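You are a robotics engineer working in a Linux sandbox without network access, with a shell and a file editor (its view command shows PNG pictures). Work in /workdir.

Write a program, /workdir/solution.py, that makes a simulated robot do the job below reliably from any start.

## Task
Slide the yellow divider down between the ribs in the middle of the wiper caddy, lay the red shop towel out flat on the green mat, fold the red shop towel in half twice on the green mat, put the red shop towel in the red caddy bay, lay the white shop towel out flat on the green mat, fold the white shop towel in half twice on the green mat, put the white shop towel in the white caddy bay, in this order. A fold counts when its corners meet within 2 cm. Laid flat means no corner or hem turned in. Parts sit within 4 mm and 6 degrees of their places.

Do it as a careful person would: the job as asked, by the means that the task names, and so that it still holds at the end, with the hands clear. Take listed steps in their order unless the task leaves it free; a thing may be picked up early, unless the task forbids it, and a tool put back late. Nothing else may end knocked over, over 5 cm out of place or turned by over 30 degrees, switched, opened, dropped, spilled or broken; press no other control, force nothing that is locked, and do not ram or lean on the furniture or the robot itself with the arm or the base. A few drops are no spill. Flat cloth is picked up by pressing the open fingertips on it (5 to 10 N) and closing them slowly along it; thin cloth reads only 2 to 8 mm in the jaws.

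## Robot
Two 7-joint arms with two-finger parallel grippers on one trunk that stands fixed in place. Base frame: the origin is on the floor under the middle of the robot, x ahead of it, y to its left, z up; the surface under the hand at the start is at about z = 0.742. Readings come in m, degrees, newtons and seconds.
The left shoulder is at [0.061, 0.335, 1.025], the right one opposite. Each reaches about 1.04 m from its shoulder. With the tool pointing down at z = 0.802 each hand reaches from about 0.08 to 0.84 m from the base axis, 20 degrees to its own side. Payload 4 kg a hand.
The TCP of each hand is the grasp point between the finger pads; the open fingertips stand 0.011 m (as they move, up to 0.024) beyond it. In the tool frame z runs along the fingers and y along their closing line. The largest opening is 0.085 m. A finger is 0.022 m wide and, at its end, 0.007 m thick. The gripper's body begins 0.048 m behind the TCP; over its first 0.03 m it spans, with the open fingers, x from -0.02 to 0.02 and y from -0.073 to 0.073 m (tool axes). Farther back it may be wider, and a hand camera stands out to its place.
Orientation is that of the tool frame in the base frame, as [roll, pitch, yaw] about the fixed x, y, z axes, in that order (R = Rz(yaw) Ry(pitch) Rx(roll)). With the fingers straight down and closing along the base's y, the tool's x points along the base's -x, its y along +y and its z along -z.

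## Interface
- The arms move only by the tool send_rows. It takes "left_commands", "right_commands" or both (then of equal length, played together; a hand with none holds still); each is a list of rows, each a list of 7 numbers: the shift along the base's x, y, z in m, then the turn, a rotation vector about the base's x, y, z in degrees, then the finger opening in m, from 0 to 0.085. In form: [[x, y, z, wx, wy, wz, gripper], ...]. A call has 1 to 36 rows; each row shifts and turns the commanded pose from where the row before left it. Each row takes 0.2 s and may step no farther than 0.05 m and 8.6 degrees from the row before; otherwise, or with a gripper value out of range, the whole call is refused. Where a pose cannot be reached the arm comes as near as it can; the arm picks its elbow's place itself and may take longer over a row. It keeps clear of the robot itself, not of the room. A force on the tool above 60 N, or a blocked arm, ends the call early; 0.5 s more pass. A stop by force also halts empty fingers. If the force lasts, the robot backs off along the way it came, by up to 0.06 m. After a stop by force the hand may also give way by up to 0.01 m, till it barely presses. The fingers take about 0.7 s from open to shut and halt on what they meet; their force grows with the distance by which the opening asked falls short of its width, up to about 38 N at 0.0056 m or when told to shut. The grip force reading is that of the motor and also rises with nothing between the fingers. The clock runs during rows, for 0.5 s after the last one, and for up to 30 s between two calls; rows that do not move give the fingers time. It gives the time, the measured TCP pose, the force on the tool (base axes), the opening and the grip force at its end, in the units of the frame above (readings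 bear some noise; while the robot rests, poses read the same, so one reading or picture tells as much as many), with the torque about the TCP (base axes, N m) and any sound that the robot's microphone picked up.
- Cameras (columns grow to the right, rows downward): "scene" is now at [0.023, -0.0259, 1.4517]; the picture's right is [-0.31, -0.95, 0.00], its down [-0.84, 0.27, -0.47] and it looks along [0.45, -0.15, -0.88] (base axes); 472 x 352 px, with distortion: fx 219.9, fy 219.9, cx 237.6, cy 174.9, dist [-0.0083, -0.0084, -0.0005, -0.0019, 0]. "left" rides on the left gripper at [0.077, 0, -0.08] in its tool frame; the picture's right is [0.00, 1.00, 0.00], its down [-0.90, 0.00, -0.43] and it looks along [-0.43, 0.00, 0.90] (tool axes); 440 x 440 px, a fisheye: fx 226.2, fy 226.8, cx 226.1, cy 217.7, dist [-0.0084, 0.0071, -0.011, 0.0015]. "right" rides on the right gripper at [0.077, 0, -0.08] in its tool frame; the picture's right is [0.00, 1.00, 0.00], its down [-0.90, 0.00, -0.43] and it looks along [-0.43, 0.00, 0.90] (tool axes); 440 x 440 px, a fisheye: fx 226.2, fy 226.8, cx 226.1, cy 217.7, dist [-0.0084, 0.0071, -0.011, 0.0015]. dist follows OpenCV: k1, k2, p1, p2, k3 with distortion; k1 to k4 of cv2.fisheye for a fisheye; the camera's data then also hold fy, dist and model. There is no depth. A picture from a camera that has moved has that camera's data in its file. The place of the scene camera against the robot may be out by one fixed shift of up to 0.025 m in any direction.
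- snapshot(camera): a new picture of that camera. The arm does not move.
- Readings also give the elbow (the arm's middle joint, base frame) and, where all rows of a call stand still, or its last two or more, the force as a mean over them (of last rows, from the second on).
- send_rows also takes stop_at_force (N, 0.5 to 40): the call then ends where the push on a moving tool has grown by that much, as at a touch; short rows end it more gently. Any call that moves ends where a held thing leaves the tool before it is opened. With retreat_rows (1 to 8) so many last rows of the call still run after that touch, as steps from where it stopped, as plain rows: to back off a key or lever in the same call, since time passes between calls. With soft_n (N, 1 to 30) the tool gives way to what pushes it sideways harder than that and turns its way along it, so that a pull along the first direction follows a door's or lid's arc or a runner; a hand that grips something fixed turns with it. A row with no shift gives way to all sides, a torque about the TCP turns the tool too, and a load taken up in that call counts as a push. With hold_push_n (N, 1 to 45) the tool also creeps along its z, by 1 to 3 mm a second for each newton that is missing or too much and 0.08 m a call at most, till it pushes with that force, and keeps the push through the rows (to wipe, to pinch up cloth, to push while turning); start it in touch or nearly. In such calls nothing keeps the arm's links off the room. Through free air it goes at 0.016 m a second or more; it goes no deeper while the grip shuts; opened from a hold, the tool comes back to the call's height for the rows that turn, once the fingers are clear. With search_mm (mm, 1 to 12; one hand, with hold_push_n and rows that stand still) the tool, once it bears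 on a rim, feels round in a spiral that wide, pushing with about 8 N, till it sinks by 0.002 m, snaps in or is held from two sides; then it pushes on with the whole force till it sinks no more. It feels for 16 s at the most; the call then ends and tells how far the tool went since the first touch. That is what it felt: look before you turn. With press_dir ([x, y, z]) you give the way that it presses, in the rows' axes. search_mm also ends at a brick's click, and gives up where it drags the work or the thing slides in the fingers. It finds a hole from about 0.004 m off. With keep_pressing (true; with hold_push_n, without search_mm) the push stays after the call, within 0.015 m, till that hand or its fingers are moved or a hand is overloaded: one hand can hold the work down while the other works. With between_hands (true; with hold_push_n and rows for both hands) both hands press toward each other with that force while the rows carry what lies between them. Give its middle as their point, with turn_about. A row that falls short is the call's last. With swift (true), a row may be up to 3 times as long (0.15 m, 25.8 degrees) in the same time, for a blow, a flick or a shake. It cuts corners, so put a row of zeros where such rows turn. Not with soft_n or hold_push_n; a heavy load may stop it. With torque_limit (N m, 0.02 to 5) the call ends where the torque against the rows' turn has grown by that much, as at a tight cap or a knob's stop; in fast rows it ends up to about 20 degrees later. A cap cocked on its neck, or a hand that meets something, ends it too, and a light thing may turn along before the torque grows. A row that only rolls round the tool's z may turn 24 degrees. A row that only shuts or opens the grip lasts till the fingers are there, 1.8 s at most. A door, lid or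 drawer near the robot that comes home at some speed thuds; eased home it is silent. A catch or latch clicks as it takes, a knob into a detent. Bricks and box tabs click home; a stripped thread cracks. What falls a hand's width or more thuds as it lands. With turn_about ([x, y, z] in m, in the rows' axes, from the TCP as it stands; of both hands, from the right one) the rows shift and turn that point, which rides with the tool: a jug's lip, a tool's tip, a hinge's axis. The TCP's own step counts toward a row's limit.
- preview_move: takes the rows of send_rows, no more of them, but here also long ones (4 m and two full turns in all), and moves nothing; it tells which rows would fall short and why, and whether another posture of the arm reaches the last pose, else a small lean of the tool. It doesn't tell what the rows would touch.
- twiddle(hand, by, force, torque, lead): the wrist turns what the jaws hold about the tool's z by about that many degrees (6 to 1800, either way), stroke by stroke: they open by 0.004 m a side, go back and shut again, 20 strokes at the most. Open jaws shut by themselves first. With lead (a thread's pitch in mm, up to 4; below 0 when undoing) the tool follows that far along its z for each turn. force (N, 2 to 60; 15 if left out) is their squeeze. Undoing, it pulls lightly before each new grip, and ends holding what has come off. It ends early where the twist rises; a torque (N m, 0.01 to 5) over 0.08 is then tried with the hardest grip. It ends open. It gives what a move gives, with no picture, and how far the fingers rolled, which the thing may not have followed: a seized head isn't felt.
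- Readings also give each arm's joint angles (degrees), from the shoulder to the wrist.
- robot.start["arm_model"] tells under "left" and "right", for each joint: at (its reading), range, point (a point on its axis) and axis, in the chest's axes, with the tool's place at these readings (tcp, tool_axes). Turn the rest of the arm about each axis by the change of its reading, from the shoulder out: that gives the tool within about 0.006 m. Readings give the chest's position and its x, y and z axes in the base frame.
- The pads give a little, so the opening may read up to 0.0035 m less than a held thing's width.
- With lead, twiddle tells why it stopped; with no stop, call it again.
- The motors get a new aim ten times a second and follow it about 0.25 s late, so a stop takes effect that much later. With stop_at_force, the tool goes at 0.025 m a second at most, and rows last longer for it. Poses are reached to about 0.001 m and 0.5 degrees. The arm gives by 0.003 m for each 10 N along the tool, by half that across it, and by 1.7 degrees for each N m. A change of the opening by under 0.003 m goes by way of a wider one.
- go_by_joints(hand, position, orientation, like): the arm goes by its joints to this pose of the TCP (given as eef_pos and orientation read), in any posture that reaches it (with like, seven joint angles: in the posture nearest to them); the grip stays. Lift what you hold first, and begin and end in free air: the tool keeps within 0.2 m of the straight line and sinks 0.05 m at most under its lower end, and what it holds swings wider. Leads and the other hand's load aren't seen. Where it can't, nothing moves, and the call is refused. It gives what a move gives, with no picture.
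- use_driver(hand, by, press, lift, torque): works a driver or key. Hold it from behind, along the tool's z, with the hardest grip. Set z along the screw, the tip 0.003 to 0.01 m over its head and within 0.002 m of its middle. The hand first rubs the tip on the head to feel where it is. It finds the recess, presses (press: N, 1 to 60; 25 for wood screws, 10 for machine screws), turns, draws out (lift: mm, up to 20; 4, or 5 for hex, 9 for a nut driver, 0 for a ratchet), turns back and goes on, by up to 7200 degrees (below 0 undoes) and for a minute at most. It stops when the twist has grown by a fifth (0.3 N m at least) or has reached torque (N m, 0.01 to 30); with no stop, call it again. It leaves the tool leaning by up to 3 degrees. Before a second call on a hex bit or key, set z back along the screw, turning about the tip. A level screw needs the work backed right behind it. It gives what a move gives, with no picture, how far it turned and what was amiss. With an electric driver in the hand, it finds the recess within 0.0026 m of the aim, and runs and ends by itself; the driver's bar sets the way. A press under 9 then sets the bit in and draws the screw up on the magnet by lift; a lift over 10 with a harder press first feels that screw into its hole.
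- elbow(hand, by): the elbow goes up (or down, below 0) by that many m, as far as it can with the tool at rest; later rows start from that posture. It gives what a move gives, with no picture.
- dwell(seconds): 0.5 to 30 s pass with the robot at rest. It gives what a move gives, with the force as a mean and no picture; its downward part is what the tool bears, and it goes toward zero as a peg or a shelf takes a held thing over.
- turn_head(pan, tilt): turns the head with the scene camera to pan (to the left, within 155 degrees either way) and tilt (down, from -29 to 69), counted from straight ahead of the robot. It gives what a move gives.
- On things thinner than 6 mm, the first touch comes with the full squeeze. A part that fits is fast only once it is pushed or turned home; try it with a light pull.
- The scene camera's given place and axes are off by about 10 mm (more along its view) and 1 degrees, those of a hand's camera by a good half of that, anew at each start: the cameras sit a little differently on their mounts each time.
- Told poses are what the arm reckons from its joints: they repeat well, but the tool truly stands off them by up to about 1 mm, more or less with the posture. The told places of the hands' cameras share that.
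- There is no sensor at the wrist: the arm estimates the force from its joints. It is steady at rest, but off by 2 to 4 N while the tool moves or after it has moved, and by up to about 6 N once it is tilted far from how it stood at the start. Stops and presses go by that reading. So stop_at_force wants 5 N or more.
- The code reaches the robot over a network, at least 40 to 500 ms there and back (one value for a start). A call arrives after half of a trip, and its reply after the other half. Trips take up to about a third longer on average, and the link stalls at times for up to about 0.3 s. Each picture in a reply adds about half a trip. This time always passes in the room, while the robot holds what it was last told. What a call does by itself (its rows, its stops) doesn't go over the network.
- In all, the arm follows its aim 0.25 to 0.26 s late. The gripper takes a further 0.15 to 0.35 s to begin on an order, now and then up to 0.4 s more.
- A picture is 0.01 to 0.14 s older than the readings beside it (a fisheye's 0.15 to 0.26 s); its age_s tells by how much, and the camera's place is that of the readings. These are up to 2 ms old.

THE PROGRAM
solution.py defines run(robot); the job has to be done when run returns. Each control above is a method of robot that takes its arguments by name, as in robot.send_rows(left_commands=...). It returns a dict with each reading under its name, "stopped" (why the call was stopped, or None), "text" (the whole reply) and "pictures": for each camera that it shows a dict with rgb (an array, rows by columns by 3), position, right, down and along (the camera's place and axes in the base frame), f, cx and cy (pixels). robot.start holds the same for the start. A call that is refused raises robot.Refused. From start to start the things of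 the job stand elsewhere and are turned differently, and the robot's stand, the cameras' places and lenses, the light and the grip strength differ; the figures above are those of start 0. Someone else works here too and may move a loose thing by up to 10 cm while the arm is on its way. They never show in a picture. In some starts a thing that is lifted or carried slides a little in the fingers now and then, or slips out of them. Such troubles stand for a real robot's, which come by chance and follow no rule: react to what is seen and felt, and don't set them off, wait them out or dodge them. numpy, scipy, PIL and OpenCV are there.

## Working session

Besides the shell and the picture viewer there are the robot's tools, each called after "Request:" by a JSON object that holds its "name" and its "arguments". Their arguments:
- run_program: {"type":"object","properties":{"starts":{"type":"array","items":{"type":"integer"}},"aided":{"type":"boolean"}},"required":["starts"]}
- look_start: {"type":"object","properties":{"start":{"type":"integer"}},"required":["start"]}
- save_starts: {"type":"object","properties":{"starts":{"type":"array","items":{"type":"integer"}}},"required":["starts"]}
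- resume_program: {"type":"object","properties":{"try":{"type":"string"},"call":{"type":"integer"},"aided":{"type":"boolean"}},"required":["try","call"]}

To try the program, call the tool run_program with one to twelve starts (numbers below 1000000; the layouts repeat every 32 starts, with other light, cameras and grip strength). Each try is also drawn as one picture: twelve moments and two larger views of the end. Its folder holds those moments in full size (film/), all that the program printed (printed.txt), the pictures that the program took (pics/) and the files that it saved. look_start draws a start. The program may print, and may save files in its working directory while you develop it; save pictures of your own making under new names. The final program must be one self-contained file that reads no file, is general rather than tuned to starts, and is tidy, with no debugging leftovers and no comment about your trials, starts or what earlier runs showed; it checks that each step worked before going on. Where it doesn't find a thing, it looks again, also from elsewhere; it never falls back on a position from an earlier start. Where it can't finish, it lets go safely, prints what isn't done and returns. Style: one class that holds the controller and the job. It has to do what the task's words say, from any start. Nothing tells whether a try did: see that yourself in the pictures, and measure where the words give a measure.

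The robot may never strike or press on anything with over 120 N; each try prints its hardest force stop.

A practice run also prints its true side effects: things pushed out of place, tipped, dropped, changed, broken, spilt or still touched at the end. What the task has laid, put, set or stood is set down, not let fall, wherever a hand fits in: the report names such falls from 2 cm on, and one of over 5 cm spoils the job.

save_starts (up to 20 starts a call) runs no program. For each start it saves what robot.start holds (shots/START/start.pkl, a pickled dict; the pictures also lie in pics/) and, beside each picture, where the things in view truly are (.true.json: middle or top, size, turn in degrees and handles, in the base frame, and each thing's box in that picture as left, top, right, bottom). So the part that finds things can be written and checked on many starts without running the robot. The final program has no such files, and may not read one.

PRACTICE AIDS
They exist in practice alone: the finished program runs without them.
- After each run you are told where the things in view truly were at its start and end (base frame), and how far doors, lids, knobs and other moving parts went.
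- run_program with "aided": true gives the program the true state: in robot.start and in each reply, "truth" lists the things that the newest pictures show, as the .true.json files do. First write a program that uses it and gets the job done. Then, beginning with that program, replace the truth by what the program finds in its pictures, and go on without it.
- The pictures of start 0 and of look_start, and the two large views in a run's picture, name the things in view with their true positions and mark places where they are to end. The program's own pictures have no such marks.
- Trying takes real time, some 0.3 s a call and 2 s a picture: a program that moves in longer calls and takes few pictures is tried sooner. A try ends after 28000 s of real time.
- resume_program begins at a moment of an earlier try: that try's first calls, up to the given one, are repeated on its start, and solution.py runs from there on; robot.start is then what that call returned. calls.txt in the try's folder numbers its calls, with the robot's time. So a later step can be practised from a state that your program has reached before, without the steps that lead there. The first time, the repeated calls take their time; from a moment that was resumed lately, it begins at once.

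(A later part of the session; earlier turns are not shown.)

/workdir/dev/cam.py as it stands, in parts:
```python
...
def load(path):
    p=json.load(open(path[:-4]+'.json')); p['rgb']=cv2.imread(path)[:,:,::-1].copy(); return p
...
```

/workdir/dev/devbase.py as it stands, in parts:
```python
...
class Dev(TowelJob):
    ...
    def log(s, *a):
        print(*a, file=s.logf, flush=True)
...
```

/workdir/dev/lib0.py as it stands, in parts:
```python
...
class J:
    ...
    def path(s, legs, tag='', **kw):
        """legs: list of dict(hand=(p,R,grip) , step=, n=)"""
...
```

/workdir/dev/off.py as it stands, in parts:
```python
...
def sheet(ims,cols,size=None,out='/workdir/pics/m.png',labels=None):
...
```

Request:
{"name": "run_program", "arguments": {"starts": [0,1,2,3,6,8,9,14,15,18,21,23], "aided": true}}

```text
start 0: the program ran to its end; ended at 788 s after 350 calls; force stops 0; side effects: none; picture: runs/070_start0/film.png
truly, at the start (base frame, m): yellow divider middle [0.709, -0.208, 0.774], turned -84.0 degrees; red shop towel middle [0.43, 0.181, 0.754], its own corners [[0.352, 0.239, 0.746], [0.381, 0.156, 0.766], [0.532, 0.128, 0.741], [0.481, 0.27, 0.741]], 28% lying open; green mat top [0.483, -0.14, 0.742], turned -90.0 degrees; red caddy bay top [0.62, -0.475, 0.744], turned -90.0 degrees; white shop towel middle [0.657, 0.178, 0.751], its own corners [[0.567, 0.087, 0.741], [0.718, 0.078, 0.741], [0.767, 0.245, 0.741], [0.629, 0.257, 0.759]], 33% lying open; white caddy bay top [0.42, -0.475, 0.744], turned -90.0 degrees; wiper caddy middle [0.52, -0.475, 0.762], turned -90.0 degrees; divider rest middle [0.709, -0.208, 0.751], turned -84.0 degrees
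truly, at the end (base frame, m): yellow divider middle [0.517, -0.475, 0.774], turned -90.0 degrees; red shop towel middle [0.448, -0.219, 0.755], its own corners [[0.495, -0.3, 0.743], [0.286, -0.26, 0.741], [0.466, -0.36, 0.749], [0.542, -0.126, 0.743]], 40% lying open; green mat top [0.483, -0.14, 0.742], turned -90.0 degrees; red caddy bay top [0.617, -0.474, 0.744], turned -90.0 degrees; white shop towel middle [0.656, 0.176, 0.751], its own corners [[0.582, 0.061, 0.741], [0.718, 0.078, 0.741], [0.767, 0.245, 0.741], [0.629, 0.256, 0.76]], 36% lying open; white caddy bay top [0.417, -0.475, 0.744], turned -90.0 degrees; wiper caddy middle [0.517, -0.475, 0.762], turned -90.0 degrees
Trouble with fitting the divider: the divider did not go between the ribs
Spreading the red towel again: stopped in row 9 (right hand): the held thing left the tool; the commanded pose is now the measured one
Spreading the red towel again: stopped in row 10 (left hand): the arm was blocked; the commanded pose is now the measured one
Spreading the red towel again: stopped in row 6 (left hand): the arm was blocked; the commanded pose is now the measured one
Spreading the red towel again: stopped in row 9 (left hand): the arm was blocked; the commanded pose is now the measured one
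Spreading the red towel again: stopped in row 8 (left hand): the arm was blocked; the commanded pose is now the measured one

start 1: the program ran to its end; ended at 781 s after 294 calls; force stops 0; side effects: none; picture: runs/070_start1/film.png
truly, at the start (base frame, m): yellow divider middle [0.764, -0.128, 0.774], turned -91.0 degrees; red shop towel middle [0.404, 0.232, 0.754], its own corners [[0.333, 0.3, 0.747], [0.352, 0.215, 0.766], [0.497, 0.167, 0.741], [0.465, 0.313, 0.741]], 27% lying open; green mat top [0.483, -0.09, 0.742], turned -90.0 degrees; red caddy bay top [0.62, -0.425, 0.744], turned -90.0 degrees; white shop towel middle [0.653, 0.291, 0.751], its own corners [[0.562, 0.201, 0.741], [0.713, 0.191, 0.741], [0.751, 0.347, 0.741], [0.627, 0.369, 0.76]], 33% lying open; white caddy bay top [0.42, -0.425, 0.744], turned -90.0 degrees; wiper caddy middle [0.52, -0.425, 0.762], turned -90.0 degrees; divider rest middle [0.764, -0.128, 0.751], turned -91.0 degrees
truly, at the end (base frame, m): yellow divider middle [0.52, -0.424, 0.774], turned -90.0 degrees; red shop towel middle [0.638, -0.402, 0.75], its own corners [[0.706, -0.327, 0.746], [0.698, -0.328, 0.745], [0.697, -0.328, 0.745], [0.699, -0.333, 0.754]], 25% lying open; green mat top [0.483, -0.09, 0.742], turned -90.0 degrees; red caddy bay top [0.62, -0.425, 0.744], turned -90.0 degrees; white shop towel middle [0.561, -0.099, 0.75], its own corners [[0.4, -0.077, 0.759], [0.577, -0.202, 0.743], [0.64, -0.209, 0.743], [0.583, 0.076, 0.743]], 47% lying open; white caddy bay top [0.42, -0.425, 0.744], turned -90.0 degrees; wiper caddy middle [0.52, -0.425, 0.762], turned -90.0 degrees

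start 2: the program ran to its end; ended at 202 s after 123 calls; force stops 0; side effects: none; picture: runs/070_start2/film.png
truly, at the start (base frame, m): yellow divider middle [0.848, -0.038, 0.774], turned -89.0 degrees; red shop towel middle [0.525, 0.362, 0.754], its own corners [[0.45, 0.425, 0.747], [0.475, 0.34, 0.766], [0.622, 0.301, 0.741], [0.58, 0.447, 0.741]], 27% lying open; green mat top [0.583, -0.04, 0.742], turned -90.0 degrees; red caddy bay top [0.72, -0.375, 0.744], turned -90.0 degrees; white shop towel middle [0.758, 0.326, 0.751], its own corners [[0.697, 0.214, 0.742], [0.844, 0.247, 0.741], [0.828, 0.402, 0.74], [0.708, 0.394, 0.759]], 33% lying open; white caddy bay top [0.52, -0.375, 0.744], turned -90.0 degrees; wiper caddy middle [0.62, -0.375, 0.762], turned -90.0 degrees
truly, at the end (base frame, m): yellow divider middle [0.595, -0.199, 0.796], turned -90.0 degrees; red shop towel middle [0.525, 0.362, 0.754], its own corners [[0.45, 0.425, 0.747], [0.475, 0.34, 0.766], [0.622, 0.301, 0.741], [0.58, 0.447, 0.741]], 27% lying open; green mat top [0.583, -0.04, 0.742], turned -90.0 degrees; red caddy bay top [0.72, -0.375, 0.744], turned -90.0 degrees; white shop towel middle [0.758, 0.326, 0.751], its own corners [[0.697, 0.214, 0.742], [0.844, 0.247, 0.741], [0.828, 0.402, 0.74], [0.708, 0.394, 0.759]], 33% lying open; white caddy bay top [0.52, -0.375, 0.744], turned -90.0 degrees; wiper caddy middle [0.62, -0.375, 0.762], turned -90.0 degrees
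Trouble with fitting the divider: stopped in row 12 (right hand): the held thing left the tool; the commanded pose is now the measured one
Trouble with fitting the divider: the divider was not where it had been seen
Trouble with fitting the divider: the divider was not where it had been seen
Not done: fitting the divider; spreading, folding and stowing the red towel; spreading, folding and stowing the white towel

start 3: the program ran to its end; ended at 789 s after 283 calls; force stops 0; side effects: none; picture: runs/070_start3/film.png
truly, at the start (base frame, m): yellow divider middle [0.84, -0.081, 0.774], turned -69.0 degrees; red shop towel middle [0.538, 0.328, 0.754], its own corners [[0.468, 0.396, 0.746], [0.486, 0.31, 0.767], [0.632, 0.263, 0.741], [0.599, 0.41, 0.741]], 27% lying open; green mat top [0.583, -0.04, 0.742], turned -90.0 degrees; red caddy bay top [0.72, -0.375, 0.744], turned -90.0 degrees; white shop towel middle [0.779, 0.315, 0.751], its own corners [[0.72, 0.202, 0.741], [0.866, 0.238, 0.741], [0.857, 0.402, 0.741], [0.728, 0.383, 0.76]], 33% lying open; white caddy bay top [0.52, -0.375, 0.744], turned -90.0 degrees; wiper caddy middle [0.62, -0.375, 0.762], turned -90.0 degrees
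truly, at the end (base frame, m): yellow divider middle [0.62, -0.375, 0.774], turned -90.0 degrees; red shop towel middle [0.659, -0.062, 0.748], its own corners [[0.706, -0.189, 0.746], [0.602, -0.084, 0.743], [0.746, 0.128, 0.749], [0.52, -0.049, 0.75]], 44% lying open; green mat top [0.583, -0.04, 0.742], turned -90.0 degrees; red caddy bay top [0.72, -0.375, 0.744], turned -90.0 degrees; white shop towel middle [0.778, 0.315, 0.751], its own corners [[0.722, 0.199, 0.741], [0.866, 0.238, 0.741], [0.857, 0.402, 0.741], [0.728, 0.383, 0.76]], 33% lying open; white caddy bay top [0.52, -0.375, 0.744], turned -90.0 degrees; wiper caddy middle [0.62, -0.375, 0.762], turned -90.0 degrees
Trouble with fitting the divider: the caddy's labels were not seen well
Taking up the red towel again: the cloth could not be carried there

start 6: the program ran to its end; ended at 790 s after 276 calls; force stops 0; side effects: none; picture: runs/070_start6/film.png
truly, at the start (base frame, m): yellow divider middle [0.821, -0.046, 0.774], turned -90.0 degrees; red shop towel middle [0.474, 0.388, 0.754], its own corners [[0.406, 0.459, 0.746], [0.421, 0.371, 0.767], [0.564, 0.318, 0.741], [0.539, 0.466, 0.741]], 28% lying open; green mat top [0.582, 0.01, 0.742], turned -90.0 degrees; red caddy bay top [0.72, -0.325, 0.744], turned -90.0 degrees; white shop towel middle [0.75, 0.337, 0.751], its own corners [[0.651, 0.256, 0.742], [0.799, 0.232, 0.741], [0.852, 0.384, 0.741], [0.729, 0.419, 0.759]], 33% lying open; white caddy bay top [0.52, -0.325, 0.744], turned -90.0 degrees
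truly, at the end (base frame, m): yellow divider middle [0.621, -0.324, 0.774], turned -90.0 degrees; red shop towel middle [0.458, -0.036, 0.747], its own corners [[0.442, -0.222, 0.773], [0.561, -0.036, 0.743], [0.411, 0.172, 0.743], [0.548, -0.042, 0.743]], 42% lying open; green mat top [0.582, 0.01, 0.742], turned -90.0 degrees; red caddy bay top [0.72, -0.325, 0.744], turned -90.0 degrees; white shop towel middle [0.75, 0.337, 0.751], its own corners [[0.651, 0.256, 0.742], [0.799, 0.232, 0.741], [0.852, 0.384, 0.741], [0.729, 0.419, 0.759]], 33% lying open; white caddy bay top [0.52, -0.325, 0.744], turned -90.0 degrees; wiper caddy middle [0.62, -0.325, 0.762], turned -90.0 degrees

start 8: the program ran to its end; ended at 768 s after 296 calls; force stops 0; side effects: none; picture: runs/070_start8/film.png
truly, at the start (base frame, m): yellow divider middle [0.854, -0.209, 0.774], turned -92.0 degrees; red shop towel middle [0.518, 0.114, 0.754], its own corners [[0.467, 0.198, 0.747], [0.463, 0.11, 0.767], [0.59, 0.025, 0.741], [0.598, 0.176, 0.741]], 28% lying open; green mat top [0.583, -0.19, 0.742], turned -90.0 degrees; red caddy bay top [0.72, -0.525, 0.744], turned -90.0 degrees; white shop towel middle [0.782, 0.15, 0.751], its own corners [[0.675, 0.08, 0.741], [0.819, 0.039, 0.741], [0.889, 0.185, 0.741], [0.771, 0.233, 0.76]], 33% lying open; white caddy bay top [0.52, -0.525, 0.744], turned -90.0 degrees; wiper caddy middle [0.62, -0.525, 0.762], turned -90.0 degrees; divider rest middle [0.854, -0.209, 0.751], turned -92.0 degrees
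truly, at the end (base frame, m): yellow divider middle [0.62, -0.525, 0.774], turned -90.0 degrees; red shop towel middle [0.721, -0.503, 0.748], its own corners [[0.788, -0.43, 0.759], [0.774, -0.427, 0.769], [0.771, -0.427, 0.765], [0.787, -0.439, 0.752]], 27% lying open; green mat top [0.583, -0.19, 0.742], turned -90.0 degrees; red caddy bay top [0.72, -0.525, 0.744], turned -90.0 degrees; white shop towel middle [0.519, -0.08, 0.749], its own corners [[0.569, -0.001, 0.744], [0.593, -0.009, 0.743], [0.597, -0.011, 0.743], [0.561, 0.009, 0.748]], 29% lying open; white caddy bay top [0.52, -0.525, 0.744], turned -90.0 degrees; wiper caddy middle [0.62, -0.525, 0.762], turned -90.0 degrees
Trouble with fitting the divider: the caddy's labels were not seen well

start 9: the program ran to its end; ended at 169 s after 78 calls; force stops 0; side effects: none; picture: runs/070_start9/film.png
truly, at the start (base frame, m): yellow divider middle [0.777, -0.09, 0.774], turned -87.0 degrees; red shop towel middle [0.486, 0.334, 0.754], its own corners [[0.401, 0.383, 0.747], [0.44, 0.304, 0.767], [0.593, 0.293, 0.741], [0.527, 0.427, 0.741]], 27% lying open; green mat top [0.533, -0.04, 0.742], turned -90.0 degrees; red caddy bay top [0.67, -0.375, 0.744], turned -90.0 degrees; white shop towel middle [0.725, 0.263, 0.751], its own corners [[0.642, 0.167, 0.741], [0.793, 0.169, 0.741], [0.83, 0.339, 0.741], [0.692, 0.339, 0.76]], 33% lying open; white caddy bay top [0.47, -0.375, 0.744], turned -90.0 degrees; wiper caddy middle [0.57, -0.375, 0.762], turned -90.0 degrees
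truly, at the end (base frame, m): yellow divider middle [0.634, -0.358, 0.769], turned -96.0 degrees; red shop towel middle [0.486, 0.334, 0.754], its own corners [[0.401, 0.383, 0.747], [0.44, 0.304, 0.767], [0.593, 0.293, 0.741], [0.527, 0.427, 0.741]], 27% lying open; green mat top [0.533, -0.04, 0.742], turned -90.0 degrees; red caddy bay top [0.67, -0.374, 0.744], turned -90.0 degrees; white shop towel middle [0.725, 0.263, 0.751], its own corners [[0.642, 0.167, 0.741], [0.793, 0.169, 0.741], [0.83, 0.339, 0.741], [0.692, 0.339, 0.76]], 33% lying open; white caddy bay top [0.47, -0.375, 0.744], turned -90.0 degrees; wiper caddy middle [0.57, -0.375, 0.762], turned -90.0 degrees
Trouble with fitting the divider: stopped in row 12 (right hand): the held thing left the tool; the commanded pose is now the measured one
Trouble with fitting the divider: the jaws did not close on the divider
Trouble with fitting the divider: the jaws did not close on the divider
Not done: fitting the divider; spreading, folding and stowing the red towel; spreading, folding and stowing the white towel

start 14: the program ran to its end; ended at 775 s after 303 calls; force stops 0; side effects: none; picture: runs/070_start14/film.png
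truly, at the start (base frame, m): yellow divider middle [0.775, 0.025, 0.774], turned -104.0 degrees; red shop towel middle [0.444, 0.368, 0.754], its own corners [[0.36, 0.42, 0.747], [0.397, 0.34, 0.767], [0.549, 0.323, 0.741], [0.487, 0.46, 0.741]], 27% lying open; green mat top [0.533, 0.01, 0.742], turned -90.0 degrees; red caddy bay top [0.67, -0.325, 0.744], turned -90.0 degrees; white shop towel middle [0.734, 0.416, 0.751], its own corners [[0.71, 0.291, 0.741], [0.84, 0.365, 0.741], [0.785, 0.519, 0.741], [0.665, 0.467, 0.76]], 34% lying open; white caddy bay top [0.47, -0.325, 0.744], turned -90.0 degrees; wiper caddy middle [0.57, -0.325, 0.762], turned -90.0 degrees
truly, at the end (base frame, m): yellow divider middle [0.57, -0.325, 0.774], turned -90.0 degrees; red shop towel middle [0.667, -0.3, 0.748], its own corners [[0.745, -0.227, 0.746], [0.735, -0.23, 0.745], [0.738, -0.231, 0.745], [0.723, -0.228, 0.756]], 26% lying open; green mat top [0.533, 0.01, 0.742], turned -90.0 degrees; red caddy bay top [0.67, -0.325, 0.744], turned -90.0 degrees; white shop towel middle [0.54, 0.001, 0.745], its own corners [[0.689, 0.147, 0.746], [0.657, -0.112, 0.771], [0.398, -0.065, 0.745], [0.397, 0.136, 0.744]], 82% lying open; white caddy bay top [0.47, -0.325, 0.744], turned -90.0 degrees; wiper caddy middle [0.57, -0.325, 0.762], turned -90.0 degrees
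Spreading the white towel again: a pinch on the white towel caught nothing
Spreading the white towel again: a pinch on the white towel caught nothing

start 15: the program ran to its end; ended at 779 s after 296 calls; force stops 0; side effects: none; picture: runs/070_start15/film.png
truly, at the start (base frame, m): yellow divider middle [0.788, -0.224, 0.774], turned -115.0 degrees; red shop towel middle [0.486, 0.179, 0.754], its own corners [[0.413, 0.244, 0.747], [0.435, 0.159, 0.767], [0.582, 0.117, 0.741], [0.544, 0.263, 0.741]], 27% lying open; green mat top [0.533, -0.14, 0.742], turned -90.0 degrees; red caddy bay top [0.67, -0.475, 0.744], turned -90.0 degrees; white shop towel middle [0.759, 0.221, 0.751], its own corners [[0.714, 0.101, 0.742], [0.855, 0.154, 0.741], [0.826, 0.315, 0.741], [0.701, 0.283, 0.76]], 34% lying open; white caddy bay top [0.47, -0.475, 0.744], turned -90.0 degrees; wiper caddy middle [0.57, -0.475, 0.762], turned -90.0 degrees; divider rest middle [0.788, -0.224, 0.751], turned -115.0 degrees
truly, at the end (base frame, m): yellow divider middle [0.57, -0.476, 0.774], turned -90.0 degrees; red shop towel middle [0.676, -0.447, 0.749], its own corners [[0.754, -0.377, 0.745], [0.737, -0.377, 0.745], [0.734, -0.378, 0.744], [0.738, -0.382, 0.751]], 25% lying open; green mat top [0.533, -0.14, 0.742], turned -90.0 degrees; red caddy bay top [0.67, -0.475, 0.744], turned -90.0 degrees; white shop towel middle [0.599, -0.146, 0.747], its own corners [[0.713, 0.026, 0.743], [0.441, -0.058, 0.749], [0.512, -0.16, 0.746], [0.675, -0.173, 0.748]], 68% lying open; white caddy bay top [0.47, -0.475, 0.744], turned -90.0 degrees; wiper caddy middle [0.57, -0.475, 0.762], turned -90.0 degrees
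Spreading the white towel again: a pinch on the white towel caught nothing

start 18: the program ran to its end; ended at 137 s after 68 calls; force stops 0; side effects: none; picture: runs/070_start18/film.png
truly, at the start (base frame, m): yellow divider middle [0.799, -0.27, 0.774], turned -96.0 degrees; red shop towel middle [0.477, 0.166, 0.754], its own corners [[0.423, 0.249, 0.747], [0.422, 0.16, 0.767], [0.553, 0.081, 0.741], [0.555, 0.232, 0.741]], 27% lying open; green mat top [0.533, -0.19, 0.742], turned -90.0 degrees; red caddy bay top [0.67, -0.525, 0.744], turned -90.0 degrees; white shop towel middle [0.716, 0.172, 0.751], its own corners [[0.666, 0.054, 0.742], [0.808, 0.1, 0.741], [0.796, 0.272, 0.741], [0.66, 0.238, 0.759]], 33% lying open; white caddy bay top [0.47, -0.525, 0.744], turned -90.0 degrees; wiper caddy middle [0.57, -0.525, 0.762], turned -90.0 degrees
truly, at the end (base frame, m): yellow divider middle [0.69, -0.406, 0.771], turned -92.0 degrees; red shop towel middle [0.477, 0.166, 0.754], its own corners [[0.423, 0.249, 0.747], [0.422, 0.16, 0.767], [0.553, 0.081, 0.741], [0.555, 0.232, 0.741]], 27% lying open; green mat top [0.533, -0.19, 0.742], turned -90.0 degrees; red caddy bay top [0.658, -0.568, 0.744], turned -97.0 degrees; white shop towel middle [0.716, 0.172, 0.751], its own corners [[0.666, 0.054, 0.742], [0.808, 0.1, 0.741], [0.796, 0.272, 0.741], [0.66, 0.238, 0.759]], 33% lying open; white caddy bay top [0.459, -0.543, 0.744], turned -97.0 degrees; wiper caddy middle [0.559, -0.555, 0.762], turned -97.0 degrees
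Trouble with fitting the divider: stopped in row 10 (right hand): the held thing left the tool; the commanded pose is now the measured one
Trouble with fitting the divider: the jaws did not close on the divider
Trouble with fitting the divider: stopped in row 2 (right hand): the held thing left the tool; the commanded pose is now the measured one
Not done: fitting the divider; spreading, folding and stowing the red towel; spreading, folding and stowing the white towel

start 21: the program ran to its end; ended at 793 s after 271 calls; force stops 0; side effects: none; picture: runs/070_start21/film.png
truly, at the start (base frame, m): yellow divider middle [0.859, -0.176, 0.774], turned -70.0 degrees; red shop towel middle [0.545, 0.285, 0.754], its own corners [[0.467, 0.346, 0.747], [0.496, 0.262, 0.766], [0.645, 0.229, 0.741], [0.597, 0.372, 0.741]], 27% lying open; green mat top [0.583, -0.09, 0.742], turned -90.0 degrees; red caddy bay top [0.72, -0.425, 0.744], turned -90.0 degrees; white shop towel middle [0.793, 0.301, 0.751], its own corners [[0.719, 0.197, 0.741], [0.869, 0.212, 0.741], [0.881, 0.373, 0.741], [0.754, 0.377, 0.758]], 33% lying open; white caddy bay top [0.52, -0.425, 0.744], turned -90.0 degrees; wiper caddy middle [0.62, -0.425, 0.762], turned -90.0 degrees
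truly, at the end (base frame, m): yellow divider middle [0.62, -0.425, 0.774], turned -90.0 degrees; red shop towel middle [0.667, -0.095, 0.75], its own corners [[0.597, -0.133, 0.743], [0.589, -0.159, 0.754], [0.714, 0.07, 0.749], [0.658, 0.037, 0.752]], 35% lying open; green mat top [0.583, -0.09, 0.742], turned -90.0 degrees; red caddy bay top [0.72, -0.425, 0.744], turned -90.0 degrees; white shop towel middle [0.793, 0.301, 0.751], its own corners [[0.727, 0.188, 0.741], [0.869, 0.212, 0.741], [0.881, 0.373, 0.741], [0.754, 0.377, 0.758]], 33% lying open; white caddy bay top [0.52, -0.425, 0.744], turned -90.0 degrees; wiper caddy middle [0.62, -0.425, 0.762], turned -90.0 degrees

start 23: the program ran to its end; ended at 801 s after 297 calls; force stops 0; side effects: none; picture: runs/070_start23/film.png
truly, at the start (base frame, m): yellow divider middle [0.757, -0.262, 0.774], turned -88.0 degrees; red shop towel middle [0.445, 0.104, 0.754], its own corners [[0.377, 0.175, 0.748], [0.392, 0.089, 0.767], [0.535, 0.034, 0.741], [0.509, 0.183, 0.741]], 27% lying open; green mat top [0.483, -0.19, 0.742], turned -90.0 degrees; red caddy bay top [0.62, -0.525, 0.744], turned -90.0 degrees; white shop towel middle [0.675, 0.201, 0.751], its own corners [[0.592, 0.104, 0.741], [0.742, 0.106, 0.741], [0.775, 0.268, 0.741], [0.641, 0.278, 0.76]], 33% lying open; white caddy bay top [0.42, -0.525, 0.744], turned -90.0 degrees; wiper caddy middle [0.52, -0.525, 0.762], turned -90.0 degrees; divider rest middle [0.757, -0.262, 0.751], turned -88.0 degrees
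truly, at the end (base frame, m): yellow divider middle [0.52, -0.525, 0.774], turned -90.0 degrees; red shop towel middle [0.505, -0.153, 0.744], its own corners [[0.359, 0.004, 0.743], [0.387, -0.262, 0.743], [0.647, -0.305, 0.743], [0.629, -0.024, 0.743]], 95% lying open; green mat top [0.483, -0.19, 0.742], turned -90.0 degrees; red caddy bay top [0.62, -0.525, 0.744], turned -90.0 degrees; white shop towel middle [0.675, 0.201, 0.751], its own corners [[0.595, 0.1, 0.741], [0.742, 0.106, 0.741], [0.775, 0.268, 0.741], [0.641, 0.278, 0.76]], 33% lying open; white caddy bay top [0.42, -0.525, 0.744], turned -90.0 degrees; wiper caddy middle [0.52, -0.525, 0.762], turned -90.0 degrees
Trouble with fitting the divider: stopped in row 9 (right hand): the held thing left the tool; the commanded pose is now the measured one
Spreading the red towel again: a pinch on the red towel caught nothing
```

```bash
cd /workdir; d=$(ls runs | tail -1 | cut -c1-3); for r in runs/${d}_*; do echo "== $r"; grep -h "PHASE F\|PHASE stowed\|TROUBLE\|DONE\|Error\|is_seated" $r/log.txt | cut -c4-125; done
```

```text
== runs/070_start0
TROUBLE in insert_divider the divider did not go between the ribs
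>> divider_is_seated() = True
PHASE F1 max 10 x [ 3. -3. -1.  2.] y [-148. -148.  143.  152.] z [1. 3. 5. 3.] at [ 615. -101.] top 0.758 open 0.52 gap 8
PHASE F2 max 61 x [-29. -25.  27.  28.] y [  2. -15.  -2.  16.] z [1. 1. 4. 2.] at [582.  11.] top 0.774 open 0.29 gap 85.
TROUBLE in hang_and_lay stopped in row 9 (right hand): the held thing left the tool; the commanded pose is now the measure
TROUBLE in hang_and_lay stopped in row 10 (left hand): the arm was blocked; the commanded pose is now the measured one
TROUBLE in shake_out stopped in row 6 (left hand): the arm was blocked; the commanded pose is now the measured one
TROUBLE in hang_and_lay stopped in row 9 (left hand): the arm was blocked; the commanded pose is now the measured one
TROUBLE in hang_and_lay stopped in row 8 (left hand): the arm was blocked; the commanded pose is now the measured one
 if s.robot.t > LIMIT and name in ('hang_and_lay', 'drag', 'shake_out'): raise TimeoutError
eoutError
== runs/070_start1
>> divider_is_seated() = True
PHASE F1 max 8 x [-3.  2.  1.  0.] y [-150. -150.  146.  153.] z [1. 1. 5. 1.] at [612. -57.] top 0.757 open 0.52 gap 85.1
PHASE F2 max 11 x [-5.  3. -1.  4.] y [ 2. -4. -0.  2.] z [2. 2. 7. 4.] at [589.  22.] top 0.784 open 0.27 gap 85.1 85.1
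PHASE stowed max 18 x [-1. -2. -5.  8.] y [ 0.  1. -6.  5.] z [ 4.  3. 10.  5.] at [ 702. -350.] top 0.774 open 0.24 gap 8
PHASE F1 max 5 x [ 1.  0.  0. -1.] y [-151. -148.  149.  151.] z [1. 5. 2. 2.] at [618. -68.] top 0.757 open 0.51 gap 85.1
PHASE F2 max 120 x [-45.  53.  35. -42.] y [ 32. -36. -20.  24.] z [1. 1. 1. 4.] at [553.  38.] top 0.772 open 0.31 gap 85
 if s.robot.t > LIMIT and name in ('hang_and_lay', 'drag', 'shake_out'): raise TimeoutError
eoutError
== runs/070_start14
>> divider_is_seated() = True
PHASE F1 max 6 x [-2. -3.  1.  3.] y [-149. -151.  147.  152.] z [1. 2. 4. 1.] at [612. -13.] top 0.76 open 0.51 gap 85.3 
PHASE F2 max 35 x [-14. -15.  11.  19.] y [ 2. -4.  0.  2.] z [2. 1. 4. 1.] at [589.  24.] top 0.767 open 0.27 gap 85.3 85
PHASE stowed max 24 x [  0.   3. -13.  10.] y [-2. -3.  2.  3.] z [ 4.  3. 10.  5.] at [ 733. -243.] top 0.771 open 0.25 g
TROUBLE in drag a pinch on the white towel caught nothing
TROUBLE in drag a pinch on the white towel caught nothing
PHASE F1 max 3 x [ 1. -1.  0. -1.] y [-150. -150.  148.  151.] z [4. 4. 1. 1.] at [618. -27.] top 0.757 open 0.52 gap 85.3
PHASE F2 max 57 x [-10.  18.  20. -28.] y [  2. -13. -10.  21.] z [ 8.  1.  1. 10.] at [578.  29.] top 0.77 open 0.29 gap 
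 if s.robot.t > LIMIT and name in ('hang_and_lay', 'drag', 'shake_out'): raise TimeoutError
eoutError
== runs/070_start15
>> divider_is_seated() = True
PHASE F1 max 11 x [-2.  4. -6.  2.] y [-150. -150.  146.  154.] z [1. 1. 4. 1.] at [ 616. -106.] top 0.76 open 0.52 gap 85
PHASE F2 max 35 x [ -9. -14.   4.  20.] y [ 2. -5. -0.  4.] z [2. 1. 6. 1.] at [591.  24.] top 0.775 open 0.26 gap 85.3 84
PHASE stowed max 21 x [-4. -6. -4. 14.] y [ 2.  1. -7.  3.] z [4. 3. 8. 3.] at [ 741. -397.] top 0.775 open 0.25 gap 85.3 
TROUBLE in drag a pinch on the white towel caught nothing
PHASE F1 max 8 x [ 4.  0. -2. -3.] y [-152. -145.  147.  151.] z [3. 3. 1. 1.] at [ 616. -122.] top 0.757 open 0.52 gap 85
PHASE F2 max 102 x [-26.  30.  44. -48.] y [ 18. -21. -19.  22.] z [7. 1. 1. 1.] at [528.  40.] top 0.78 open 0.3 gap 85.3
 if s.robot.t > LIMIT and name in ('hang_and_lay', 'drag', 'shake_out'): raise TimeoutError
eoutError
== runs/070_start18
TROUBLE in insert_divider stopped in row 10 (right hand): the held thing left the tool; the commanded pose is now the meas
TROUBLE in insert_divider the jaws did not close on the divider
TROUBLE in insert_divider stopped in row 2 (right hand): the held thing left the tool; the commanded pose is now the measu
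E t 136.6
== runs/070_start2
TROUBLE in insert_divider stopped in row 12 (right hand): the held thing left the tool; the commanded pose is now the meas
TROUBLE in insert_divider the divider was not where it had been seen
TROUBLE in insert_divider the divider was not where it had been seen
E t 202.3
== runs/070_start21
>> divider_is_seated() = True
PHASE F1 max 11 x [ 1.  1. -3.  1.] y [-150. -150.  150.  150.] z [ 3.  4. 11.  1.] at [618. -51.] top 0.758 open 0.51 gap
PHASE F2 max 69 x [-35.  20.  30. -16.] y [  6. -14. -16.  24.] z [1. 1. 3. 1.] at [565.  38.] top 0.773 open 0.29 gap 84.
 if s.robot.t > LIMIT and name in ('hang_and_lay', 'drag', 'shake_out'): raise TimeoutError
eoutError
== runs/070_start23
TROUBLE in insert_divider stopped in row 9 (right hand): the held thing left the tool; the commanded pose is now the measu
>> divider_is_seated() = True
PHASE F1 max 17 x [-15.   2.   8.   4.] y [-151. -150.  149.  151.] z [1. 1. 3. 1.] at [ 609. -158.] top 0.758 open 0.53 g
PHASE F2 max 155 x [-77.  47.  78. -47.] y [-20. -18. -14.  52.] z [ 2.  1.  2. -1.] at [525.   4.] top 0.767 open 0.38 ga
TROUBLE in hang_and_lay a pinch on the red towel caught nothing
 if s.robot.t > LIMIT and name in ('hang_and_lay', 'drag', 'shake_out'): raise TimeoutError
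eoutError
== runs/070_start3
TROUBLE in insert_divider the caddy's labels were not seen well
>> divider_is_seated() = True
PHASE F1 max 12 x [ 1. -2. -1.  1.] y [-148. -148.  142.  154.] z [1. 2. 5. 1.] at [615. -32.] top 0.757 open 0.51 gap 85.
TROUBLE in fold_again the cloth could not be carried there
PHASE F1 max 7 x [ 2.  1.  1. -5.] y [-151. -148.  152.  148.] z [1. 2. 1. 1.] at [617. -30.] top 0.755 open 0.52 gap 85.3
PHASE F2 max 52 x [-15. -24.  21.  17.] y [-11. -15.  11.  15.] z [1. 1. 1. 1.] at [587.  12.] top 0.778 open 0.28 gap 85.
 if s.robot.t > LIMIT and name in ('hang_and_lay', 'drag', 'shake_out'): raise TimeoutError
eoutError
== runs/070_start6
>> divider_is_seated() = True
PHASE F1 max 6 x [ 2.  0. -4.  2.] y [-150. -151.  150.  151.] z [1. 5. 5. 1.] at [618. -13.] top 0.758 open 0.52 gap 85.0
PHASE F2 max 166 x [-42.  50.  72. -80.] y [-22. -14. -16.  52.] z [1. 1. 2. 1.] at [528.  38.] top 0.773 open 0.35 gap 85
 if s.robot.t > LIMIT and name in ('hang_and_lay', 'drag', 'shake_out'): raise TimeoutError
eoutError
== runs/070_start8
TROUBLE in insert_divider the caddy's labels were not seen well
>> divider_is_seated() = True
PHASE F1 max 13 x [ 4. -2. -0. -2.] y [-144. -152.  142.  154.] z [1. 4. 4. 1.] at [ 614. -158.] top 0.758 open 0.51 gap 8
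PHASE F2 max 19 x [-4. -6.  4.  6.] y [  6.   2. -12.   4.] z [2. 1. 6. 2.] at [583. -14.] top 0.765 open 0.27 gap 85.1 85
PHASE stowed max 31 x [-6. -9.  6.  8.] y [  8.   9. -16.  -2.] z [17. 17.  8. 11.] at [ 777. -436.] top 0.769 open 0.27 g
PHASE F1 max 4 x [ 0. -3.  2.  0.] y [-148. -152.  150.  150.] z [2. 2. 1. 1.] at [ 618. -170.] top 0.758 open 0.51 gap 85
PHASE F2 max 41 x [-11.  13.  17. -19.] y [ 2. -6. -8. 12.] z [2. 1. 1. 6.] at [580.  -3.] top 0.768 open 0.29 gap 85.1 85
 if s.robot.t > LIMIT and name in ('hang_and_lay', 'drag', 'shake_out'): raise TimeoutError
eoutError
== runs/070_start9
TROUBLE in insert_divider stopped in row 12 (right hand): the held thing left the tool; the commanded pose is now the meas
TROUBLE in insert_divider the jaws did not close on the divider
TROUBLE in insert_divider the jaws did not close on the divider
E t 169.1
```

```bash
cd /workdir && for s in 0 1 3 6 8 14 15 21 23; do echo == $s; awk '/DO fold_again/{f=1} f{print} /PHASE F2|TROUBLE in fold_again/{f=0}' runs/070_start$s/log.txt | grep "squeeze\|GAPS\|PHASE\|!!" | sed 's/j7=[-0-9]*//g; s/<pinch//; s/let_go<squeeze/ease/' | cut -c1-215; done
```

```text
== 0
[234] t=466.0 squeeze | l13 [0.498, -0.1118, 0.7692] F=[1.2, 4.1, 25.8] gap=3.5 g=5.7  | r13 [0.6132, -0.0982, 0.7674] F=[0.0, -1.4, 26.1] gap=4.6 g=10.1 
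[235] t=467.5 ease | l2 [0.4929, -0.1082, 0.7708] F=[2.1, -1.8, 0.7] gap=1.8 g=37.9  | r2 [0.6076, -0.0985, 0.7698] F=[-1.0, 0.0, 0.1] gap=3.2 g=5.9 
[236] t=469.1 squeeze | r2 [0.6075, -0.0985, 0.7699] F=[-0.7, 0.0, 0.3] gap=2.4 g=37.5 
   GAPS 1.8 2.4 37.3 37.5
   PHASE F2 max 61 x [-29. -25.  27.  28.] y [  2. -15.  -2.  16.] z [1. 1. 4. 2.] at [582.  11.] top 0.774 open 0.29 gap 85.1 85.1
== 1
[96] t=230.8 squeeze | l13 [0.4934, -0.0592, 0.7696] F=[-0.7, 5.6, 25.8] gap=2.6 g=43.7  | r13 [0.6114, -0.0561, 0.7675] F=[-0.4, -2.3, 26.6] gap=5.6 g=8.0 
[97] t=232.3 ease | l2 [0.4886, -0.0575, 0.7749] F=[0.4, 1.8, 1.1] gap=2.3 g=44.0  | r2 [0.6057, -0.0584, 0.7712] F=[-0.3, 0.6, 0.3] gap=2.3 g=43.8 
   GAPS 2.3 2.3 44.0 43.8
   PHASE F2 max 11 x [-5.  3. -1.  4.] y [ 2. -4. -0.  2.] z [2. 2. 7. 4.] at [589.  22.] top 0.784 open 0.27 gap 85.1 85.1
[194] t=491.3 squeeze | l13 [0.4957, -0.0633, 0.7694] F=[0.2, 5.2, 25.3] gap=2.3 g=44.3  | r13 [0.611, -0.0672, 0.7676] F=[-2.4, -1.8, 26.0] gap=5.6 g=5.9 
[195] t=492.9 ease | l2 [0.4909, -0.0621, 0.7731] F=[-0.4, 0.6, 0.3] gap=2.0 g=44.1  | r2 [0.6063, -0.0686, 0.7709] F=[-0.6, 0.1, 1.3] gap=2.0 g=43.5 
   GAPS 2.0 2.0 44.1 43.5
   PHASE F2 max 120 x [-45.  53.  35. -42.] y [ 32. -36. -20.  24.] z [1. 1. 1. 4.] at [553.  38.] top 0.772 open 0.31 gap 85.1 85.1
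== 3
[130] t=324.5 squeeze | l13 [0.4986, -0.0468, 0.7692] F=[-0.5, -2.4, 26.5] gap=5.6 g=6.9  | r13 [0.6125, -0.028, 0.7675] F=[-1.5, -2.7, 26.3] gap=5.2 g=9.5 
[131] t=326.2 ease | l2 [0.4951, -0.0384, 0.7723] F=[-0.2, -0.8, 0.7] gap=1.6 g=44.7  | r2 [0.6069, -0.0306, 0.771] F=[-0.4, 0.3, -1.3] gap=2.4 g=44.6 
   GAPS 1.6 2.4 44.7 44.6
[132] t=330.3 carry<carry | l20 [0.4923, -0.0386, 0.9092] F=[3.5, -0.7, 0.4] gap=1.6 g=45.2  | r20 [0.6096, -0.0299, 0.9101] F=[-3.3, 0.3, -0.2] gap=2.4 g=44.6  !! left hand out of reach, approached as far as the ar
[246] t=679.1 squeeze | l13 [0.5003, -0.0433, 0.7697] F=[0.0, 2.0, 25.8] gap=4.0 g=5.6  | r13 [0.6131, -0.0281, 0.7675] F=[-0.5, 0.6, 25.9] gap=3.6 g=6.2 
[247] t=680.9 ease | l2 [0.4959, -0.0392, 0.7749] F=[-0.2, -0.7, 1.4] gap=1.6 g=44.6  | r2 [0.608, -0.0319, 0.7682] F=[2.0, 0.5, 3.5] gap=2.0 g=44.7 
   GAPS 1.6 2.0 44.6 44.7
   PHASE F2 max 52 x [-15. -24.  21.  17.] y [-11. -15.  11.  15.] z [1. 1. 1. 1.] at [587.  12.] top 0.778 open 0.28 gap 85.3 85.3
== 6
[119] t=321.9 squeeze | l13 [0.5017, -0.0191, 0.7701] F=[-0.6, 3.4, 27.4] gap=8.2 g=9.1  | r13 [0.6141, -0.0099, 0.7675] F=[-0.9, -1.7, 25.7] gap=2.0 g=23.2 
[120] t=323.6 ease | l2 [0.4976, -0.0171, 0.7779] F=[-0.1, 1.0, 1.9] gap=2.0 g=23.0  | r2 [0.6088, -0.0132, 0.7686] F=[-0.9, -0.7, 0.0] gap=2.0 g=23.4 
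   GAPS 2.0 2.0 23.0 23.4
   PHASE F2 max 166 x [-42.  50.  72. -80.] y [-22. -14. -16.  52.] z [1. 1. 2. 1.] at [528.  38.] top 0.773 open 0.35 gap 85.0 85.0
== 8
[131] t=320.7 squeeze | l13 [0.4964, -0.1612, 0.7691] F=[-0.7, 7.1, 24.8] gap=7.7 g=8.1  | r13 [0.61, -0.1547, 0.7679] F=[1.7, -0.9, 25.7] gap=7.7 g=4.7 
[132] t=322.2 ease | l2 [0.4911, -0.1599, 0.7698] F=[0.8, -0.8, 1.1] gap=6.1 g=3.3  | r2 [0.6042, -0.155, 0.7712] F=[0.3, 2.6, 0.7] gap=3.2 g=25.7 
[133] t=323.6 squeeze | l2 [0.4916, -0.1601, 0.7708] F=[4.0, -1.3, 0.3] gap=2.6 g=25.6 
   GAPS 2.6 3.2 25.6 25.1
   PHASE F2 max 19 x [-4. -6.  4.  6.] y [  6.   2. -12.   4.] z [2. 1. 6. 2.] at [583. -14.] top 0.765 open 0.27 gap 85.1 85.1
[283] t=735.9 squeeze | l13 [0.4965, -0.1644, 0.769] F=[-2.0, 4.2, 26.7] gap=6.4 g=7.1  | r13 [0.6124, -0.1698, 0.768] F=[-0.5, -0.8, 25.3] gap=2.6 g=25.4 
[284] t=736.9 ease | l2 [0.492, -0.1607, 0.7698] F=[-1.4, 0.5, -1.0] gap=4.8 g=2.2  | r2 [0.6069, -0.1694, 0.7718] F=[1.2, 0.9, -0.1] gap=1.9 g=25.8 
[285] t=738.3 squeeze | l2 [0.4926, -0.1612, 0.7695] F=[-1.9, 0.5, -1.8] gap=2.9 g=25.8 
   GAPS 2.9 1.9 25.8 26.7
   PHASE F2 max 41 x [-11.  13.  17. -19.] y [ 2. -6. -8. 12.] z [2. 1. 1. 6.] at [580.  -3.] top 0.768 open 0.29 gap 85.1 85.1
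== 14
[112] t=282.3 squeeze | l13 [0.4954, -0.0199, 0.7697] F=[-3.7, 2.2, 26.1] gap=7.3 g=13.4  | r13 [0.6102, -0.0135, 0.7678] F=[-0.2, -3.3, 25.9] gap=6.0 g=9.5 
[113] t=283.8 ease | l2 [0.491, -0.0172, 0.7746] F=[-3.3, -2.1, 1.3] gap=1.5 g=33.9  | r2 [0.6044, -0.0147, 0.7684] F=[2.4, 1.4, -0.3] gap=2.5 g=34.1 
   GAPS 1.5 2.5 33.9 34.1
   PHASE F2 max 35 x [-14. -15.  11.  19.] y [ 2. -4.  0.  2.] z [2. 1. 4. 1.] at [589.  24.] top 0.767 open 0.27 gap 85.3 85.3
[224] t=560.9 squeeze | l13 [0.4952, -0.0234, 0.7698] F=[-3.3, 3.8, 26.1] gap=5.5 g=8.6  | r13 [0.6093, -0.0274, 0.7677] F=[0.7, -0.7, 26.2] gap=4.0 g=6.1 
[225] t=562.3 ease | l2 [0.4913, -0.0221, 0.7739] F=[-2.4, -2.0, 0.0] gap=4.0 g=3.8  | r2 [0.6045, -0.0294, 0.7701] F=[1.0, 0.8, -1.0] gap=2.0 g=33.7 
[226] t=563.7 squeeze | l2 [0.4902, -0.0224, 0.771] F=[-1.6, 0.2, -1.1] gap=2.5 g=33.7 
   GAPS 2.5 2.0 33.7 34.0
   PHASE F2 max 57 x [-10.  18.  20. -28.] y [  2. -13. -10.  21.] z [ 8.  1.  1. 10.] at [578.  29.] top 0.77 open 0.29 gap 85.3 84.8
== 15
[97] t=240.9 squeeze | l13 [0.4978, -0.1175, 0.7691] F=[-0.2, 4.8, 26.0] gap=5.6 g=6.2  | r13 [0.6164, -0.1037, 0.7684] F=[-1.6, 0.2, 26.0] gap=6.9 g=9.8 
[98] t=242.4 ease | l2 [0.494, -0.1141, 0.7717] F=[-0.4, -0.1, -1.6] gap=1.5 g=40.4  | r2 [0.6106, -0.1064, 0.7715] F=[1.6, 1.3, -0.6] gap=2.4 g=39.5 
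   GAPS 1.5 2.4 40.4 39.5
   PHASE F2 max 35 x [ -9. -14.   4.  20.] y [ 2. -5. -0.  4.] z [2. 1. 6. 1.] at [591.  24.] top 0.775 open 0.26 gap 85.3 84.8
[196] t=492.3 squeeze | l13 [0.495, -0.1248, 0.7691] F=[2.0, -4.3, 24.9] gap=6.9 g=14.0  | r13 [0.6094, -0.1193, 0.7683] F=[-1.3, 0.1, 26.5] gap=5.6 g=6.8 
[197] t=493.8 ease | l2 [0.4918, -0.116, 0.7706] F=[1.5, -1.3, 2.1] gap=4.8 g=6.1  | r2 [0.6043, -0.1209, 0.7719] F=[0.4, 0.9, -1.6] gap=2.0 g=39.7 
[198] t=495.2 squeeze | l2 [0.4918, -0.1159, 0.7711] F=[2.1, -1.9, 1.8] gap=2.0 g=39.8 
   GAPS 2.0 2.0 39.8 39.5
   PHASE F2 max 102 x [-26.  30.  44. -48.] y [ 18. -21. -19.  22.] z [7. 1. 1. 1.] at [528.  40.] top 0.78 open 0.3 gap 85.3 85.3
== 21
[212] t=614.6 squeeze | l13 [0.4966, -0.0593, 0.7686] F=[0.0, 0.9, 0.4] gap=30.4 g=0.2  | r13 [0.6119, -0.0453, 0.7675] F=[-0.5, -2.1, 2.0] gap=27.6 g=0.5  !! stopped in row 7 (left hand): the held thing left the to
[213] t=622.0 squeeze | l7 [0.5007, -0.0592, 0.7693] F=[-0.5, 4.4, 25.1] gap=3.6 g=37.7  | r7 [0.6162, -0.043, 0.7676] F=[-3.0, -4.2, 26.5] gap=4.0 g=7.4 
[214] t=623.9 ease | l2 [0.497, -0.0587, 0.7726] F=[1.0, 0.2, -1.4] gap=2.4 g=38.0  | r2 [0.6113, -0.0454, 0.769] F=[-0.4, -0.5, 0.0] gap=2.0 g=37.7 
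   GAPS 2.4 2.0 38.0 37.7
   PHASE F2 max 69 x [-35.  20.  30. -16.] y [  6. -14. -16.  24.] z [1. 1. 3. 1.] at [565.  38.] top 0.773 open 0.29 gap 84.8 85.2
== 23
[139] t=307.9 squeeze | l13 [0.4905, -0.1663, 0.7691] F=[0.2, 1.8, 2.6] gap=24.4 g=0.6  | r13 [0.6121, -0.1553, 0.7676] F=[-0.9, -0.1, 1.5] gap=24.8 g=0.0  !! stopped in row 8 (right hand): the held thing left the t
[140] t=316.0 squeeze | l5 [0.4949, -0.1681, 0.7691] F=[1.7, 5.3, 26.0] gap=3.6 g=30.7  | r5 [0.616, -0.1516, 0.7675] F=[-1.5, 0.2, 25.6] gap=6.4 g=6.2 
[141] t=317.6 ease | l2 [0.4896, -0.1657, 0.7708] F=[1.1, 0.9, 0.8] gap=2.0 g=30.7  | r2 [0.6121, -0.1548, 0.7696] F=[1.2, 0.8, -1.2] gap=2.0 g=31.2 
   GAPS 2.0 2.0 30.7 31.2
   PHASE F2 max 155 x [-77.  47.  78. -47.] y [-20. -18. -14.  52.] z [ 2.  1.  2. -1.] at [525.   4.] top 0.767 open 0.38 gap 84.8 85.3
```

```bash
cd /workdir && cat > dev/f2v.py <<'E'
import sys,re; sys.path.insert(0,'/workdir/dev')
from off import *
pre=sys.argv[1]; ims=[];lab=[]
for d in sorted(glob.glob(f'/workdir/runs/{pre}_*')):
    shots=[]
    for l in open(d+'/log.txt'):
        if 'DO fold_again' in l: shots=[]
        m=re.match(r'\[(\d+)\] shoot \w+ (\w+)',l)
        if m: shots.append((int(m[1]),m[2]))
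        if 'PHASE F2' in l:
            for n in [[n for n,w in shots if w=='carry'][0],shots[-1][0]]:
                v=pickle.load(open(glob.glob(f'{d}/v{n:04d}_*')[0],'rb')); im=np.asarray(v['rgb'])
                ims.append(im[110:400,75:365] if len(ims)%2==0 else im[0:290,75:365]); lab.append(d.split('start')[-1]+':'+str(n)+' '+l.split()[3])
sheet(ims,6,size=260,labels=lab)
E
python3 dev/f2v.py 070
```

```text
(no output)
```

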